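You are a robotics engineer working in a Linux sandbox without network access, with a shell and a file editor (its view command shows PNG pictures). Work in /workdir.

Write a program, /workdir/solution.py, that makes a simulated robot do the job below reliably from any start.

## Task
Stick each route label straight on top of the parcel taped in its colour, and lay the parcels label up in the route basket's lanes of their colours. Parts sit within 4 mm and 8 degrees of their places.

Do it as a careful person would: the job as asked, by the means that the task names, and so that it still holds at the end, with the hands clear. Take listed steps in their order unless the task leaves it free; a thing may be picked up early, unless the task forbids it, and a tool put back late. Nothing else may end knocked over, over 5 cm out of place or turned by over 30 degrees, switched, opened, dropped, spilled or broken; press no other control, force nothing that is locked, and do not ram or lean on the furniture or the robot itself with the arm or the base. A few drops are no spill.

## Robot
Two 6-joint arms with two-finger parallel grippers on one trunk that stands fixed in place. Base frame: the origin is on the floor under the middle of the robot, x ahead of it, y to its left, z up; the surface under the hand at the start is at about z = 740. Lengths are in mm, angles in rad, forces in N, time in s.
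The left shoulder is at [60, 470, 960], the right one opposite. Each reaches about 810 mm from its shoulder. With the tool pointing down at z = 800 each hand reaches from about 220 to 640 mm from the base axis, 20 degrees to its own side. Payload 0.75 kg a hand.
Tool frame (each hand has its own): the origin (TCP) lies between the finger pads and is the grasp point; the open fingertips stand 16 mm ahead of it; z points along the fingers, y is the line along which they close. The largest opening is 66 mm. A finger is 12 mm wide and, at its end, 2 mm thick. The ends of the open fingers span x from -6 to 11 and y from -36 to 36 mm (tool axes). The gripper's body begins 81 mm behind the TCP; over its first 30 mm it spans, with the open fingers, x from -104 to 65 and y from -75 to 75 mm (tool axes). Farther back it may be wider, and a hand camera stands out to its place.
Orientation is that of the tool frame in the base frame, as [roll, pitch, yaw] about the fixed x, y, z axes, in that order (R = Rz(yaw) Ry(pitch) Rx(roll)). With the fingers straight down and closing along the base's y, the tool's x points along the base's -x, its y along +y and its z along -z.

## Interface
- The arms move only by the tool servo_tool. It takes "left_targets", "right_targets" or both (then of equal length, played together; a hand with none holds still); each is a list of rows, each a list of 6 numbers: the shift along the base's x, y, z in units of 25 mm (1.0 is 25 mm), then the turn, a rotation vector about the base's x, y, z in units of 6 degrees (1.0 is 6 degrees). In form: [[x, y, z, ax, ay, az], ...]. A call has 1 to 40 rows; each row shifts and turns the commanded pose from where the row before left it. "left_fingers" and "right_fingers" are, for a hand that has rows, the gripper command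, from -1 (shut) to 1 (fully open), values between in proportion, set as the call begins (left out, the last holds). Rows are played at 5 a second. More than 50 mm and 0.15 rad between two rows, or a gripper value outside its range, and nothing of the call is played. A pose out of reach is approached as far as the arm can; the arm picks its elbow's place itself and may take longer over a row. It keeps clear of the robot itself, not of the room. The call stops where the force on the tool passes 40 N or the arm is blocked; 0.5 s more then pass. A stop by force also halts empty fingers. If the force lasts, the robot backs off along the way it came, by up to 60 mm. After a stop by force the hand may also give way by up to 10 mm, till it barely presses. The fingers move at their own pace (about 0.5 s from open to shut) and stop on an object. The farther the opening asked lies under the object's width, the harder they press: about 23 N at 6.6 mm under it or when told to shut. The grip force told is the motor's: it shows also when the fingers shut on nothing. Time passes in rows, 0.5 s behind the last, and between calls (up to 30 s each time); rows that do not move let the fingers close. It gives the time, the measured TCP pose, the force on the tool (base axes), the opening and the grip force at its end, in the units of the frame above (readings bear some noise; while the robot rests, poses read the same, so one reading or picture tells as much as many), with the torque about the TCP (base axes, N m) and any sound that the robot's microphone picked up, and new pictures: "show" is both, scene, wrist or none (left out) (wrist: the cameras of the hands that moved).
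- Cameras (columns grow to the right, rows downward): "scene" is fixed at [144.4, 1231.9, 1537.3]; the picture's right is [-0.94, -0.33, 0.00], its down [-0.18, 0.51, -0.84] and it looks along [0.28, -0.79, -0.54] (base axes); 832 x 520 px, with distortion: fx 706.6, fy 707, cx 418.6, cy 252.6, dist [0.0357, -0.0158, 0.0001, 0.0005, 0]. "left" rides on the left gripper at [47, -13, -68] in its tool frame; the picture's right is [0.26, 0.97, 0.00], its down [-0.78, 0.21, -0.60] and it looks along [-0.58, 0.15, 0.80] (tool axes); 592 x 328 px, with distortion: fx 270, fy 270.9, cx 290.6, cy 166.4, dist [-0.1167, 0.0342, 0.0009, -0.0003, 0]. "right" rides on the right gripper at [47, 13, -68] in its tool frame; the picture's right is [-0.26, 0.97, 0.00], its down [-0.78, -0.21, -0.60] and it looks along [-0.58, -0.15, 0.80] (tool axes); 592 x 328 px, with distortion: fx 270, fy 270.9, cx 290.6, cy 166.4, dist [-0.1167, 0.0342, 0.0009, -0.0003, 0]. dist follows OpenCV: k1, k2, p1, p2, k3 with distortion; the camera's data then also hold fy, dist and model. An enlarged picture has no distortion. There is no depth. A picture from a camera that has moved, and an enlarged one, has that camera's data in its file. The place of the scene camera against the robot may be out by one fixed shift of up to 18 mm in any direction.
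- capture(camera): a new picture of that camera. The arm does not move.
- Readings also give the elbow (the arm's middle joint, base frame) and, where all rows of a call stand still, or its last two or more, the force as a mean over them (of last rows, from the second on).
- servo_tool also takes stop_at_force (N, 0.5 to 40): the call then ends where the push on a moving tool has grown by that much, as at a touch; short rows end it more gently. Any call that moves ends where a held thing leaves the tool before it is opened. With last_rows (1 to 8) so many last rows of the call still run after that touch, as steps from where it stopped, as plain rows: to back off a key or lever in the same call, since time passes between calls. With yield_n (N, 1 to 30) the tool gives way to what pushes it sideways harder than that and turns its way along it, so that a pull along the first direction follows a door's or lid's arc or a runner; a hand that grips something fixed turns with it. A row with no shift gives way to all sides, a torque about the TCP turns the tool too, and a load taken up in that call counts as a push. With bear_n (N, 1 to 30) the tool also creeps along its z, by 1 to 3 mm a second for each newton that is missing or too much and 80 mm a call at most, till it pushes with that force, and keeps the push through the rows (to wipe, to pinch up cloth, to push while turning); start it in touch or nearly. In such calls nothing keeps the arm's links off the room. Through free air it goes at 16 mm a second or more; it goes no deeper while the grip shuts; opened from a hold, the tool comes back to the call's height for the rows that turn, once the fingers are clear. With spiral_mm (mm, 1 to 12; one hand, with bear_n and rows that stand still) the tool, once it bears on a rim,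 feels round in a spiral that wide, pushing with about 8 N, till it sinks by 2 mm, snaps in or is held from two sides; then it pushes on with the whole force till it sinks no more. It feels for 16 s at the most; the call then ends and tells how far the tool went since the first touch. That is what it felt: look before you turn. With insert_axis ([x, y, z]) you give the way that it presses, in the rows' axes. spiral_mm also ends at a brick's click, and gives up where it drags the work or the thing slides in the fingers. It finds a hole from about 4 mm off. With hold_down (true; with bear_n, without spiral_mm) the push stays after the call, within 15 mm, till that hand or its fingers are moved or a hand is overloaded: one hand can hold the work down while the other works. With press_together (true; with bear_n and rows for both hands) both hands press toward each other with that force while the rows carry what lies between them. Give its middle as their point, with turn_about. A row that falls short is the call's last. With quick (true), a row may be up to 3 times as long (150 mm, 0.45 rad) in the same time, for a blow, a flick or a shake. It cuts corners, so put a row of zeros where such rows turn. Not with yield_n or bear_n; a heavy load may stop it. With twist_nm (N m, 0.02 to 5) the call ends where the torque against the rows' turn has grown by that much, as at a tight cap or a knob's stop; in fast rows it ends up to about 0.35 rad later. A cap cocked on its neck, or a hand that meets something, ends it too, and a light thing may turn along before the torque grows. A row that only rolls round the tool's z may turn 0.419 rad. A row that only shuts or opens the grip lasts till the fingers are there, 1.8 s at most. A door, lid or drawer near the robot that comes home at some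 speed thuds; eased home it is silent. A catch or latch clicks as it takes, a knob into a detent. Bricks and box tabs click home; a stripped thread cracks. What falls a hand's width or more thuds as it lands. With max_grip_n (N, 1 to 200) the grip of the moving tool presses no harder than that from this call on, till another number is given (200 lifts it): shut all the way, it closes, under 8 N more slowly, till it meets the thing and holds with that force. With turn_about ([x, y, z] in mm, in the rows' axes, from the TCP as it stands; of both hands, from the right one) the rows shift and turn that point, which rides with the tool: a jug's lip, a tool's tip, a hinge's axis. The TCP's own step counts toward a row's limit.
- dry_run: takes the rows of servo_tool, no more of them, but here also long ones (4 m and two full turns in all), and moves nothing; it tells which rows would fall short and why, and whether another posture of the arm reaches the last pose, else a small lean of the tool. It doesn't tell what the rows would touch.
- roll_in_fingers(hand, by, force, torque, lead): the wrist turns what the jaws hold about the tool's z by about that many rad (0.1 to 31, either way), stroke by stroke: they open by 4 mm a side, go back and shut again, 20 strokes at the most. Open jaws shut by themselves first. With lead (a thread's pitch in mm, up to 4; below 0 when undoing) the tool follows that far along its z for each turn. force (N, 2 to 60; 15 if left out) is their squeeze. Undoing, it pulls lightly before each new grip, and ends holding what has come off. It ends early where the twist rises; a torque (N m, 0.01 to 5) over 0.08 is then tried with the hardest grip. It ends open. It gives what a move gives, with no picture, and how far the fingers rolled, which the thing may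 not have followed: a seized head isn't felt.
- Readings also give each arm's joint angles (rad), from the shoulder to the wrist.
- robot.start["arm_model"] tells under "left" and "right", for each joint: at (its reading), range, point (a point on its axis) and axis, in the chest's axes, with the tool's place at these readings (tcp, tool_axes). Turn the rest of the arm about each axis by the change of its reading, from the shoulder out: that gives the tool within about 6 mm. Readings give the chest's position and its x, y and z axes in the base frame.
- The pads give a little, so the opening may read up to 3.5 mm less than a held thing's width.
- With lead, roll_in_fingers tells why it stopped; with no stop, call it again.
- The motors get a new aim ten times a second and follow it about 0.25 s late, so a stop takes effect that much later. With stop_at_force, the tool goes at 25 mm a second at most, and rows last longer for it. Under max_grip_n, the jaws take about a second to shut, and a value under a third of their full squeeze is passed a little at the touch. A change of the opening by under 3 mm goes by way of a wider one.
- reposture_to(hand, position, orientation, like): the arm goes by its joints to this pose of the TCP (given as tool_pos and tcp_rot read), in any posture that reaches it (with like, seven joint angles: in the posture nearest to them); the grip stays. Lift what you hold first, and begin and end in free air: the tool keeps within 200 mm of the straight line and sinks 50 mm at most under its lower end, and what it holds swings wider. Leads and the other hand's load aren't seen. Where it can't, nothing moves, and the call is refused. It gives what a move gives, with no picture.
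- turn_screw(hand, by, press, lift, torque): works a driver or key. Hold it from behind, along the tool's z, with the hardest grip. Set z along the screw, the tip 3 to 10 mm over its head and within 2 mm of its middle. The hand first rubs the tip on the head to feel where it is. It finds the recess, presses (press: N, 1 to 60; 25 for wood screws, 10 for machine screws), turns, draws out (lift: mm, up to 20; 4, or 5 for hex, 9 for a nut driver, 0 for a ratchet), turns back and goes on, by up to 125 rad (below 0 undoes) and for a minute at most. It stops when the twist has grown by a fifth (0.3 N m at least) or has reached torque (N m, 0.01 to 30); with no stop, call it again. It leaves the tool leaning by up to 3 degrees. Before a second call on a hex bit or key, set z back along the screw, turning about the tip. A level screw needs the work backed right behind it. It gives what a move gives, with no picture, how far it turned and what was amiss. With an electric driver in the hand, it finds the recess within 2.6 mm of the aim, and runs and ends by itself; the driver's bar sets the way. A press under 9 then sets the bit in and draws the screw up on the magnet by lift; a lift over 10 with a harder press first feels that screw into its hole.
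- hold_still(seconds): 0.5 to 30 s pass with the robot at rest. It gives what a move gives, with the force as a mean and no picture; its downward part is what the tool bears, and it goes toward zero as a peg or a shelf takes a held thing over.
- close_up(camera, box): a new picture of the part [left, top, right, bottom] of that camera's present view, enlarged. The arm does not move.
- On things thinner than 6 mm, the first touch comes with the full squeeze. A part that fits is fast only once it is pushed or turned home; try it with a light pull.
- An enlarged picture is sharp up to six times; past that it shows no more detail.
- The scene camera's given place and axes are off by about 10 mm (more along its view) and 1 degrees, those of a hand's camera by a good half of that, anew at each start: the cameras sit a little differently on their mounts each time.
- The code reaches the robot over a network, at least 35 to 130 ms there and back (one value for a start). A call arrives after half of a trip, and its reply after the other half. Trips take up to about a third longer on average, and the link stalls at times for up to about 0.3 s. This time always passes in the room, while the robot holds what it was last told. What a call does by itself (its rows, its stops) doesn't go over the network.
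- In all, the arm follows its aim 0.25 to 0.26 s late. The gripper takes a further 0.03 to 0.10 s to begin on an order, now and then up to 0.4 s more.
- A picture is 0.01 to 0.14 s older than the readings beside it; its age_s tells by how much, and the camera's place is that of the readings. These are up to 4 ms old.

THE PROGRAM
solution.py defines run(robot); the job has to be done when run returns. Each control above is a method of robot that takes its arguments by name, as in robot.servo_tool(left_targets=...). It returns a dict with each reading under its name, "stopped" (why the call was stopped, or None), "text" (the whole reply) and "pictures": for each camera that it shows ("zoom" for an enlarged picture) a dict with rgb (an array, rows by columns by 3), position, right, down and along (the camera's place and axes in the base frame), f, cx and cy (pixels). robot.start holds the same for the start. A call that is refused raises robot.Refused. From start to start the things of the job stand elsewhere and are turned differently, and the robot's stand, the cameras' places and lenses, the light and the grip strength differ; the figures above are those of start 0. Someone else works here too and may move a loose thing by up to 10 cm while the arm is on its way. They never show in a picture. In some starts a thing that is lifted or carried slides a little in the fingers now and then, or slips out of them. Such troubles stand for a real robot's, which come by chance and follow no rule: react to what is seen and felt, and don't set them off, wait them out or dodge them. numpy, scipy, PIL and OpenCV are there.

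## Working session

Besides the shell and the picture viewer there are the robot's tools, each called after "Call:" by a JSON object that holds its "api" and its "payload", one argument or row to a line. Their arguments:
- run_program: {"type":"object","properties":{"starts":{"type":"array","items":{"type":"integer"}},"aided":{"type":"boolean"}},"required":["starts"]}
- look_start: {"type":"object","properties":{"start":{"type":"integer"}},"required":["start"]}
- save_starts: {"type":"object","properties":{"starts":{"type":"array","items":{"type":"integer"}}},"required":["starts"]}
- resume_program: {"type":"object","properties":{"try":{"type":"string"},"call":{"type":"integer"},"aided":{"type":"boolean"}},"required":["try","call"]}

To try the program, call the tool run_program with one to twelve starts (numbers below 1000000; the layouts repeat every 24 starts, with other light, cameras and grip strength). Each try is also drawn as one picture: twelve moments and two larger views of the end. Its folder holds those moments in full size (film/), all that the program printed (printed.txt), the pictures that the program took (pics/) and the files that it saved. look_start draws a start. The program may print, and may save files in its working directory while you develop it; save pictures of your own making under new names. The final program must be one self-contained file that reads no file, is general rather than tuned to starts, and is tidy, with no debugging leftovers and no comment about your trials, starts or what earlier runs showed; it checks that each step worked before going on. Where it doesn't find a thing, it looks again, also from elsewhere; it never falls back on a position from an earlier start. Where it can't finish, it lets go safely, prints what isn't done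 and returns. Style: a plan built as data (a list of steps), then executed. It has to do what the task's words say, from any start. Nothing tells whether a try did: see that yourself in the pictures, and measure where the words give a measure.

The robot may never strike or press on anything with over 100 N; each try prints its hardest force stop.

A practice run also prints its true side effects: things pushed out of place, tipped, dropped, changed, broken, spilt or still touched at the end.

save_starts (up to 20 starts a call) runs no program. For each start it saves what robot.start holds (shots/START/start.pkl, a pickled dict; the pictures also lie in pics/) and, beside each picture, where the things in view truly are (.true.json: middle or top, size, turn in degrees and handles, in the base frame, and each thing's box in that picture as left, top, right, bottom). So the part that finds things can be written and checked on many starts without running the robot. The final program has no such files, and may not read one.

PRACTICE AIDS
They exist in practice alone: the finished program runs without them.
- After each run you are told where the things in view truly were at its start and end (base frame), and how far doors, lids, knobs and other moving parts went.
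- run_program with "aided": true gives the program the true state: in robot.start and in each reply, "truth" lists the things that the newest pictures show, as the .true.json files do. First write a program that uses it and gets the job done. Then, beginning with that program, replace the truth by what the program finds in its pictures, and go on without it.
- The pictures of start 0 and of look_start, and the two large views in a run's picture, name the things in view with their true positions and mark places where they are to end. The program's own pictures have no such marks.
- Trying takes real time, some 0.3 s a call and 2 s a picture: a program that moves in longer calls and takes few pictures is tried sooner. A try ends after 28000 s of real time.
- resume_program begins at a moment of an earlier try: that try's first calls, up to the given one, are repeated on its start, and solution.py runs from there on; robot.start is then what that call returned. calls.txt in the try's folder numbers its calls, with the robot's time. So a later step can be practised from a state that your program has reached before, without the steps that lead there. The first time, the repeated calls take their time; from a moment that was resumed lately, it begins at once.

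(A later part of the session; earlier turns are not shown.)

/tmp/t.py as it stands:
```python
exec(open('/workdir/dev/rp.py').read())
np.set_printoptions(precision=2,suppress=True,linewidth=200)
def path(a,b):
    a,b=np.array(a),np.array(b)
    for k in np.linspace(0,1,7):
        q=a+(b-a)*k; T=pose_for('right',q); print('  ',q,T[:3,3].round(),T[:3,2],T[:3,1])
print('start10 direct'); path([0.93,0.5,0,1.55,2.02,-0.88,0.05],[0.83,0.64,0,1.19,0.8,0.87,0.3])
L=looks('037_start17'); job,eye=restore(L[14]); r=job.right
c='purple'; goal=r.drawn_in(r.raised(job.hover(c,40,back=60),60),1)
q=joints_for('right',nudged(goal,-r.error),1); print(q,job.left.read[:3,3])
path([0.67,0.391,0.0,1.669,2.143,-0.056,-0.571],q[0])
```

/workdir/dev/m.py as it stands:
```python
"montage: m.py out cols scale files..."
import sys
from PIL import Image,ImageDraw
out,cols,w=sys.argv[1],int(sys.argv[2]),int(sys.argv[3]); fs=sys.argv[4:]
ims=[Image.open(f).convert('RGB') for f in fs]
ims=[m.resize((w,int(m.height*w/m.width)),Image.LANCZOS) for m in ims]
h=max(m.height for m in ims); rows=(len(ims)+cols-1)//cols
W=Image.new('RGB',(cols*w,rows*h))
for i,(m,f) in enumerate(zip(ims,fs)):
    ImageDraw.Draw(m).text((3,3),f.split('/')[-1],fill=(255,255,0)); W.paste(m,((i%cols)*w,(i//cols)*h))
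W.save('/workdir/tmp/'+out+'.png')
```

View /workdir/tmp/a.png

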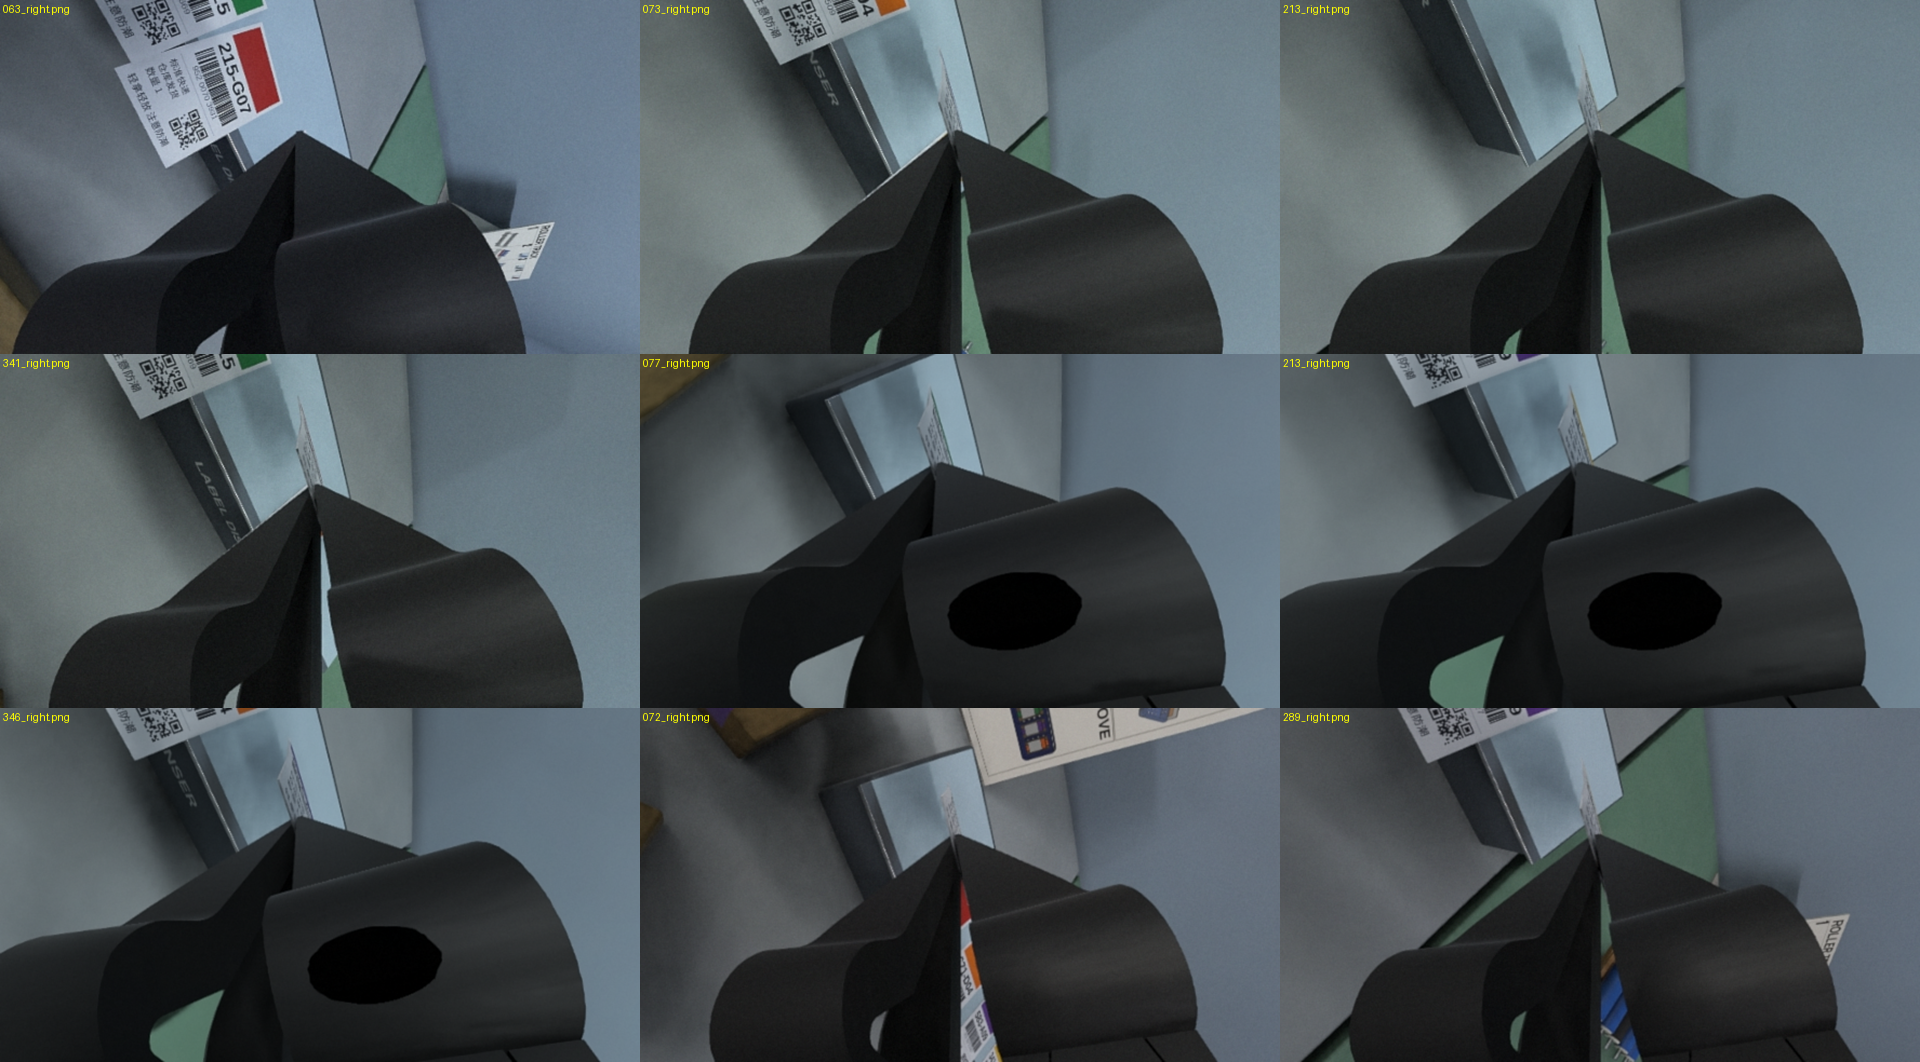

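```bash
cd /workdir; python3 dev/m.py a 2 800 runs/037_start7/L154_right.jpg runs/037_start6/L014_right.jpg runs/037_start6/L016_right.jpg runs/037_start20/L037_right.jpg; grep -n "L15[2-4] " runs/037_start7/log.txt;  grep -n "L3[6-9] " runs/037_start20/log.txt
```

```text
266: L152 c601 left missed [] err [-0.5  0.5 -2.9  1.7 -3.6 -3.6] 
268: L153 c605 left missed [] err [-0.6  0.4 -5.7  2.1 -3.8 -3.5] gre:79/89~0.87
270: L154 c613 right missed ['dispenser'] err [-3.8 -1.3  1.1  0.8  1.  -2.8] dis:94/130~0.19
68: L36 c141 left missed [] err [-3.2 -1.6  0.8 -1.2  1.3 -0.3] yel:72/81~0.87 dis:28/28~1.00
70: L37 c146 right missed ['dispenser'] err [ 11.2 -11.6 -12.    0.5   4.8  -2. ] dis:38/64~0.45
73: L38 c152 scene missed [] err [-7.7 17.6 12.4  0.2  0.2 -0.2] red:116/121~0.95 yel:119/119~1.00 ora:77/115~0.52 bas:322/360~0.82 dis:187/195~0.99 gre:133/151~0.94 pur:99/111~0.73
75: L39 c155 right missed [] err [  6.  -17.8  -8.5   0.6   4.4  -4.1] dis:56/56~1.00
```

View /workdir/tmp/a.png

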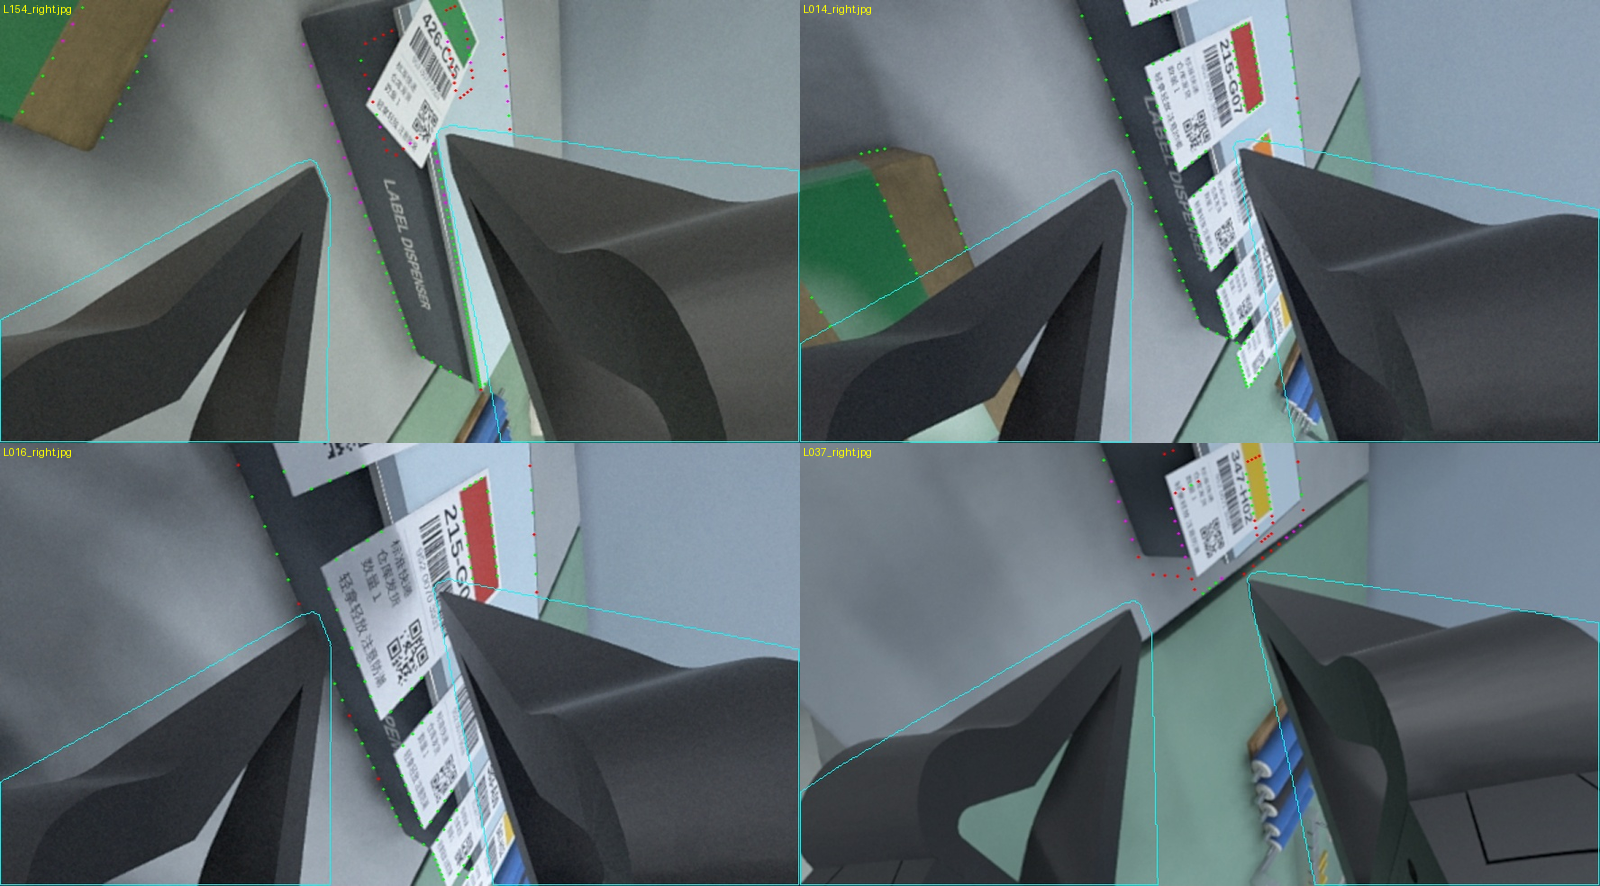

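```bash
cd /workdir; cp -r src tmp/src_037; cat dev/dbg.py dev/lib0.py | head -70; for t in 24 25 26 27; do echo "--- t$t"; cat dev/t$t.py; done; cat dev/ev.py dev/evc.py
```

```text
import glob,json,pickle,sys
for f in sorted(glob.glob('/workdir/src/[a-d]_*.py')): exec(open(f).read())
np.set_printoptions(precision=1,suppress=True,linewidth=220)
def draw(view,things,others=(),k=1.5,gamma=.75,reach=2):
    im=cv2.resize(view.rgb,None,fx=k,fy=k,interpolation=cv2.INTER_CUBIC); im=np.uint8(255*(im/255)**gamma)
    cs,_=cv2.findContours(view.hidden,cv2.RETR_LIST,cv2.CHAIN_APPROX_SIMPLE); cv2.drawContours(im,[np.int32(c*k) for c in cs],-1,(0,255,255),1)
    for t in things:
        P,ac,_,sc,off=find_edges(view,t,[*things,*others],reach)
        if not len(P): continue
        for u,o,s in zip(view.project(P)[0],off,sc):
            c=(255,0,0) if np.isnan(o) else (0,255,0) if abs(o)<2.5*np.hypot(.35,.5/s) else (255,0,255)
            cv2.circle(im,tuple(np.int32(((u+.5)*k-.5)*16)),16,c,-1,cv2.LINE_AA,4)
    return im
def sheet(ims,cols,name='a'):
    h=max(m.shape[0] for m in ims); w=max(m.shape[1] for m in ims); rows=(len(ims)+cols-1)//cols
    W=np.zeros((rows*h,cols*w,3),np.uint8)
    for i,m in enumerate(ims): W[i//cols*h:i//cols*h+m.shape[0],i%cols*w:i%cols*w+m.shape[1]]=m
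    cv2.imwrite(f'/workdir/tmp/{name}.png',W[...,::-1])
def start(s): return pickle.load(open(f'/workdir/shots/{s}/start.pkl','rb'))
def truth(s):
    th={}
    for c in ['scene','left','right']:
        for t in json.load(open(f'/workdir/shots/{s}/pics/000_{c}.true.json'))['things']: th[t['name']]=t
    return th
def true_parcels(th):
    return {c:make_parcel(c,planar(*th[c+'-taped parcel']['centre'][:2],TABLE+PARCELS[c][2],th[c+'-taped parcel']['yaw']+90)) for c in PARCELS if c+'-taped parcel' in th}
def true_labels(th):
    return {c:Thing(c,planar(*th[c+' route label']['centre'][:2],TABLE+LINER,th[c+' route label']['yaw']+90),band_edges(c)) for c in PARCELS if c+' route label' in th}
def group(things):
    return Thing('all',np.eye(4),[moved([t.edges],t.pose) for t in things],doubt=np.zeros(6))
def align(view,things,reach=45):
    "camera only: coarse shift, then fit"
    g=group(things); search(view,g,reach,[0]); d=g.at.copy(); view.pose=shifted(view.pose,-d); view.pivot=view.pivot-d
    for t in things: t.doubt=np.array([.4,.4,0,0,0,.4])
    fit(view,things,reaches=(14,10,7,5,3.5,2.5,2,2))
def rect(view,T,xr,yr,k=3,grid=20,gamma=.7):
    "plane z=0 of T: columns along x, rows along y"
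    a,b=np.meshgrid(np.arange(xr[0],xr[1],1/k),np.arange(yr[0],yr[1],1/k))
    u=view.project(apply(T,np.stack([a,b,0*a],-1)))[0].astype(np.float32)
    im=cv2.remap(view.rgb,u,None,cv2.INTER_CUBIC); im=np.uint8(255*(im/255)**gamma)
    for x in range(int(np.ceil(xr[0]/grid))*grid,xr[1],grid):
        cv2.putText(im,str(x),(int((x-xr[0])*k),10),0,.33,(255,255,0))
        for y in range(int(np.ceil(yr[0]/grid))*grid,yr[1],grid): cv2.drawMarker(im,(int((x-xr[0])*k),int((y-yr[0])*k)),(255,255,0),0,5)
    for y in range(int(np.ceil(yr[0]/grid))*grid,yr[1],grid): cv2.putText(im,str(y),(0,int((y-yr[0])*k)),0,.33,(255,255,0))
    return im
def aligned(s):
    v=View(start(s)['pictures']['scene']); th=truth(s); ps=list(true_parcels(th).values())+list(true_labels(th).values()); align(v,ps); return v,th
def true_basket(th): b=th['route basket']; return planar(*b['centre'][:2],TABLE,b['yaw']+90)
def tool_of(st,h):
    T=frame(st[h+'_tool_pos']); T[:3,:3]=Rotation.from_euler('xyz',st[h+'_tcp_rot']).as_matrix(); return T
def refine_model(items,make,par,sig,rounds=(3.5,3,2,2,1.5),quiet=False):
    """items: (view, thing pose, others, extra); make(par, extra)->Thing; joint GN on cameras + params"""
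    names=list(par); x0=np.array([par[k] for k in names],float); x=x0.copy(); sg=np.array([sig.get(k,3.) for k in names])
    cum=[np.zeros(6) for _ in items]
    for reach in rounds:
        H=np.diag(1/sg**2); g=-(x-x0)/sg**2; keep=[]; allr=[]
        for (v,pose,others,extra),c in zip(items,cum):
            def mk(x): t=make(dict(zip(names,x)),extra); t.pose=pose; return t
            t=mk(x); P,ac,_,sc,off=find_edges(v,t,[t,*others],reach); ok=~np.isnan(off); P,ac,sc,off=P[ok],ac[ok],sc[ok],off[ok]
            base=t.outline(v)[0]; idx=np.array([np.argmin(((base-p)**2).sum(1)) for p in P],int); Jm=np.zeros((len(P),len(x)))
            for k in range(len(x)):
                y=x.copy(); y[k]+=1e-4; Q=mk(y).outline(v)[0]
                if len(Q)==len(base): Jm[:,k]=((Q-base)[idx]*ac).sum(1)/1e-4
            for o in others:
                P2,ac2,_,sc2,off2=find_edges(v,o,[t,*others],reach); ok=~np.isnan(off2)
                P=np.r_[P,P2[ok]]; ac=np.r_[ac,ac2[ok]]; sc=np.r_[sc,sc2[ok]]; off=np.r_[off,off2[ok]]; Jm=np.r_[Jm,np.zeros((ok.sum(),len(x)))]
            Jc=-np.c_[ac,np.radians(np.cross(P-v.pivot,ac))]; noise=np.hypot(.25,.4/sc)
            w=1/(1+(off/np.maximum(reach*.4,1.5*noise))**2)**2/noise**2/4; allr.append(off)
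            Hcc=Jc.T@(Jc*w[:,None])+np.diag(1/v.doubt**2); Hcm=Jc.T@(Jm*w[:,None]); gc=Jc.T@(w*off)-c/v.doubt**2
            H=H+Jm.T@(Jm*w[:,None])-Hcm.T@np.linalg.solve(Hcc,Hcm); g=g+Jm.T@(w*off)-Hcm.T@np.linalg.solve(Hcc,gc); keep.append((Hcc,Hcm,gc))
--- t24
exec(open('/workdir/dev/rp.py').read())
import re
np.set_printoptions(precision=2,suppress=True,linewidth=200)
J=[0,1,3,4,5,6]
for st in (0,1,2,5,7,8):
    run=f'028_start{st}'; L=looks(run); log=open(f'/workdir/runs/{run}/log.txt').read()
    errs={int(m[1]):(m[2],np.array(m[3].split(),float),sum(int(x) for x in re.findall(r':(\d+)/',m[4]))) for m in re.finditer(r' L(\d+) c\d+ (left|right) missed \[\] err \[(.*?)\](.*)',log)}
    for name in ('left','right'):
        rows=[]
        for l,(h,e,n) in errs.items():
            if h!=name or l not in L or n<120: continue
            d=L[l]; E=d['eyes'][name]
            if E['load'] is not None and E['load']['name'] in PARCELS: continue
            q=np.array(d['reading'][name+'_joint angles']); rows.append((l,q,E['turning'],e))
        A=[];B=[]
        for (l0,q0,t0,e0),(l1,q1,t1,e1) in zip(rows,rows[1:]):
            if l1-l0>1 or np.abs(q1-q0).max()>0.45: continue
            T=pose_for(name,q1); Jac=np.array([between(T,pose_for(name,q1+np.eye(7)[j]*1e-3)) for j in J]).T
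            A.append(Jac*(t1-t0)[J]); B.append(e1-e0)
        if len(A)<6: continue
        w=np.array([1,1,1,2,2,2.]); A=np.array(A)*w[None,:,None]; B=np.array(B)*w
        x,*_=np.linalg.lstsq(A.reshape(-1,6),B.ravel(),rcond=None); r=B-A@x
        cov=np.linalg.pinv(A.reshape(-1,6).T@A.reshape(-1,6))*r.var()
        print(st,name,len(A),'mrad',x,'+-',np.sqrt(np.diag(cov)),'rms',np.sqrt((B**2).mean(0))/w,'->',np.sqrt((r**2).mean(0))/w)
--- t25
exec(open('/workdir/dev/rp.py').read())
np.set_printoptions(precision=1,suppress=True,linewidth=200)
L=looks('032_start0')
for l in range(15,43):
    job,eye=restore(L[l]); t=L[l]['truth'].get('red route label'); r=job.right
    print(l,L[l]['eye'],'label true',t['centre'],t['yaw']+90,'model',r.load.at,round(yaw_of(r.load.pose)),'w',r.width,'left tip',apply(job.left.pose,(0,0,16)),'gap',round(clearance(apply(job.left.pose,job.left.body()),[r.load])))
--- t26
exec(open('/workdir/dev/rp.py').read())
np.set_printoptions(precision=2,suppress=True,linewidth=200)
L=looks('032_start16')
for l in (5,143):
  job,eye=restore(L[l]); g=job.things['green']; print(g.at,yaw_of(g.pose),job.left.error)
  obs=job.obstacles(g); res=[]
  for hand in job.hands:
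    for lean,off,end,flip,roll,tw,depth in itertools.product(range(0,80,10),(0,15,32,42),(0,180),(0,180),(0,-10,10,-20,20),(0,-10,10),(22,)):
        T=g.pose@planar(0,0,0,end)@frame((-off,0,-depth),(0,0,tw))@frame(turn=(roll,0,0))@fingertips((0,0,0),0,lean)@frame(turn=(0,0,flip))
        m=min(hand.margin(shifted(T,UP*r)) for r in (0,55))
        if m>0.0: res.append((hand.name,lean,off,end,flip,roll,tw,round(m,2),round(clearance(apply(T,hand_points(66)),obs),1),round(apply(T,hand_points(66))[:,2].min())))
  print(len(res))
  for r in sorted([r for r in res if r[-2]>2],key=lambda r:(abs(r[5])+abs(r[6]),r[1]))[:14]: print(r)
--- t27
exec(open('/workdir/dev/rp.py').read())
np.set_printoptions(precision=2,suppress=True,linewidth=200)
G=collections.defaultdict(list)
for st in (5,11,16,17,22,0):
    L=looks(f'032_start{st}')
    for l,d in L.items():
        if d['eye']!='left' or 'basket' not in d['things'] or d['eyes']['left']['load'] is not None: continue
        job,eye=restore(d); b=job.things['basket']
        if np.linalg.norm(job.left.pose[:2,3]-b.at[:2])>190: continue
        v=eye.view(); others=[t for t in job.standing() if t is not b]; seen,_=job.register(eye,v)
        if b not in seen or b.found<150: continue
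        v.doubt=np.array([5,5,5,1.5,1.5,1.5]); b.doubt=np.zeros(6); fit(v,[b],others,(2.5,2,2))
        P,ac,fine,sc,off=find_edges(v,b,others,2.5); q=apply(inverse(b.pose),P); a=ac@b.pose[:3,:3]
        for p,n,o in zip(q,a,off):
            if np.isnan(o): continue
            k=np.abs(n).argmax()
            g='hole' if p[2]<3 and abs(p[0])<45 else 'foot' if p[2]<3 else 'sign%d'%(p[2]//10*10) if abs(p[0]-67.5)<.6 and p[2]>43.5 else 'rim'+('N' if p[0]<-60 else 'F' if p[0]>60 else 'E')
            G[(abs(yaw_of(b.pose))>90,g,'xyz'[k]+'+-'[int(n[k]<0)])].append(o)
for k in sorted(G):
    if len(G[k])>40: print(k,len(G[k]),round(np.median(G[k]),2),round(np.std(G[k]),2))
"replay all map looks of runs; saves match per thing"
import sys,multiprocessing as mp,re
exec(open('/workdir/dev/rp.py').read())
cv2.setNumThreads(1)
def one(run):
    L=looks(run); log=open(glob.glob(f'/workdir/runs/{run}')[0]+'/log.txt').read(); out={}
    for n in map(int,re.findall(r' L(\d+) c\d+ \w+ missed',log)):
        if n not in L or L[n]['pic'] is None: continue
        job,eye=restore(L[n]); v=eye.view()
        seen,absent=job.register(eye,v)
        out[n]=(eye.name,{t.name:(t.match,t.found,t.sought,t in seen,t in absent,t.pose) for t in job.standing() if t in seen or t in absent},v.pose)
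    return run,out
if __name__=='__main__':
    runs=[os.path.basename(r) for r in sorted(glob.glob('/workdir/runs/'+sys.argv[2]+'*'))]
    with mp.Pool(int(os.cpu_count())) as p: pickle.dump(dict(p.map(one,runs,1)),open(f'/workdir/tmp/{sys.argv[1]}.pkl','wb'))
import pickle,sys,numpy as np
exec(open('/workdir/src/a_geom.py').read())
a,b=(pickle.load(open(f'/workdir/tmp/{n}.pkl','rb')) for n in sys.argv[1:3])
ma,mb,d=[],[],[]
for r in a:
    for n in a[r]:
        (e,ta,va),(_,tb,vb)=a[r][n],b[r][n]
        sa,sb=({k for k,v in t.items() if v[3]} for t in (ta,tb))
        aa,ab=({k for k,v in t.items() if v[4]} for t in (ta,tb))
        if sa-sb or ab!=aa: print(r,n,e,'lost',{k:np.round(ta[k][:3],2).tolist() for k in sa-sb},'absent',aa,ab)
        for k in sa&sb:
            if k in PARCELS:
                ma.append(ta[k][0]);mb.append(tb[k][0])
                if e!='scene': d.append((np.linalg.norm((inverse(va)@ta[k][5])[:3,3]-(inverse(vb)@tb[k][5])[:3,3]),r,n,k,ta[k][1]))
        if sb-sa: ma.append(np.nan); mb.append(np.nan)
print('gained',np.isnan(ma).sum(),np.nanpercentile(ma,[1,5,10,25,50]).round(2),np.nanpercentile(mb,[1,5,10,25,50]).round(2))
d.sort(reverse=True); print(np.percentile([x[0] for x in d],[50,90,99]),[(round(x[0],1),*x[1:]) for x in d[:12]])
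print(b['036_start6'][8][1]['red'][:3],b['036_start6'][17][1]['red'][:3],b['036_start9'][69][1]['purple'][:3])
```

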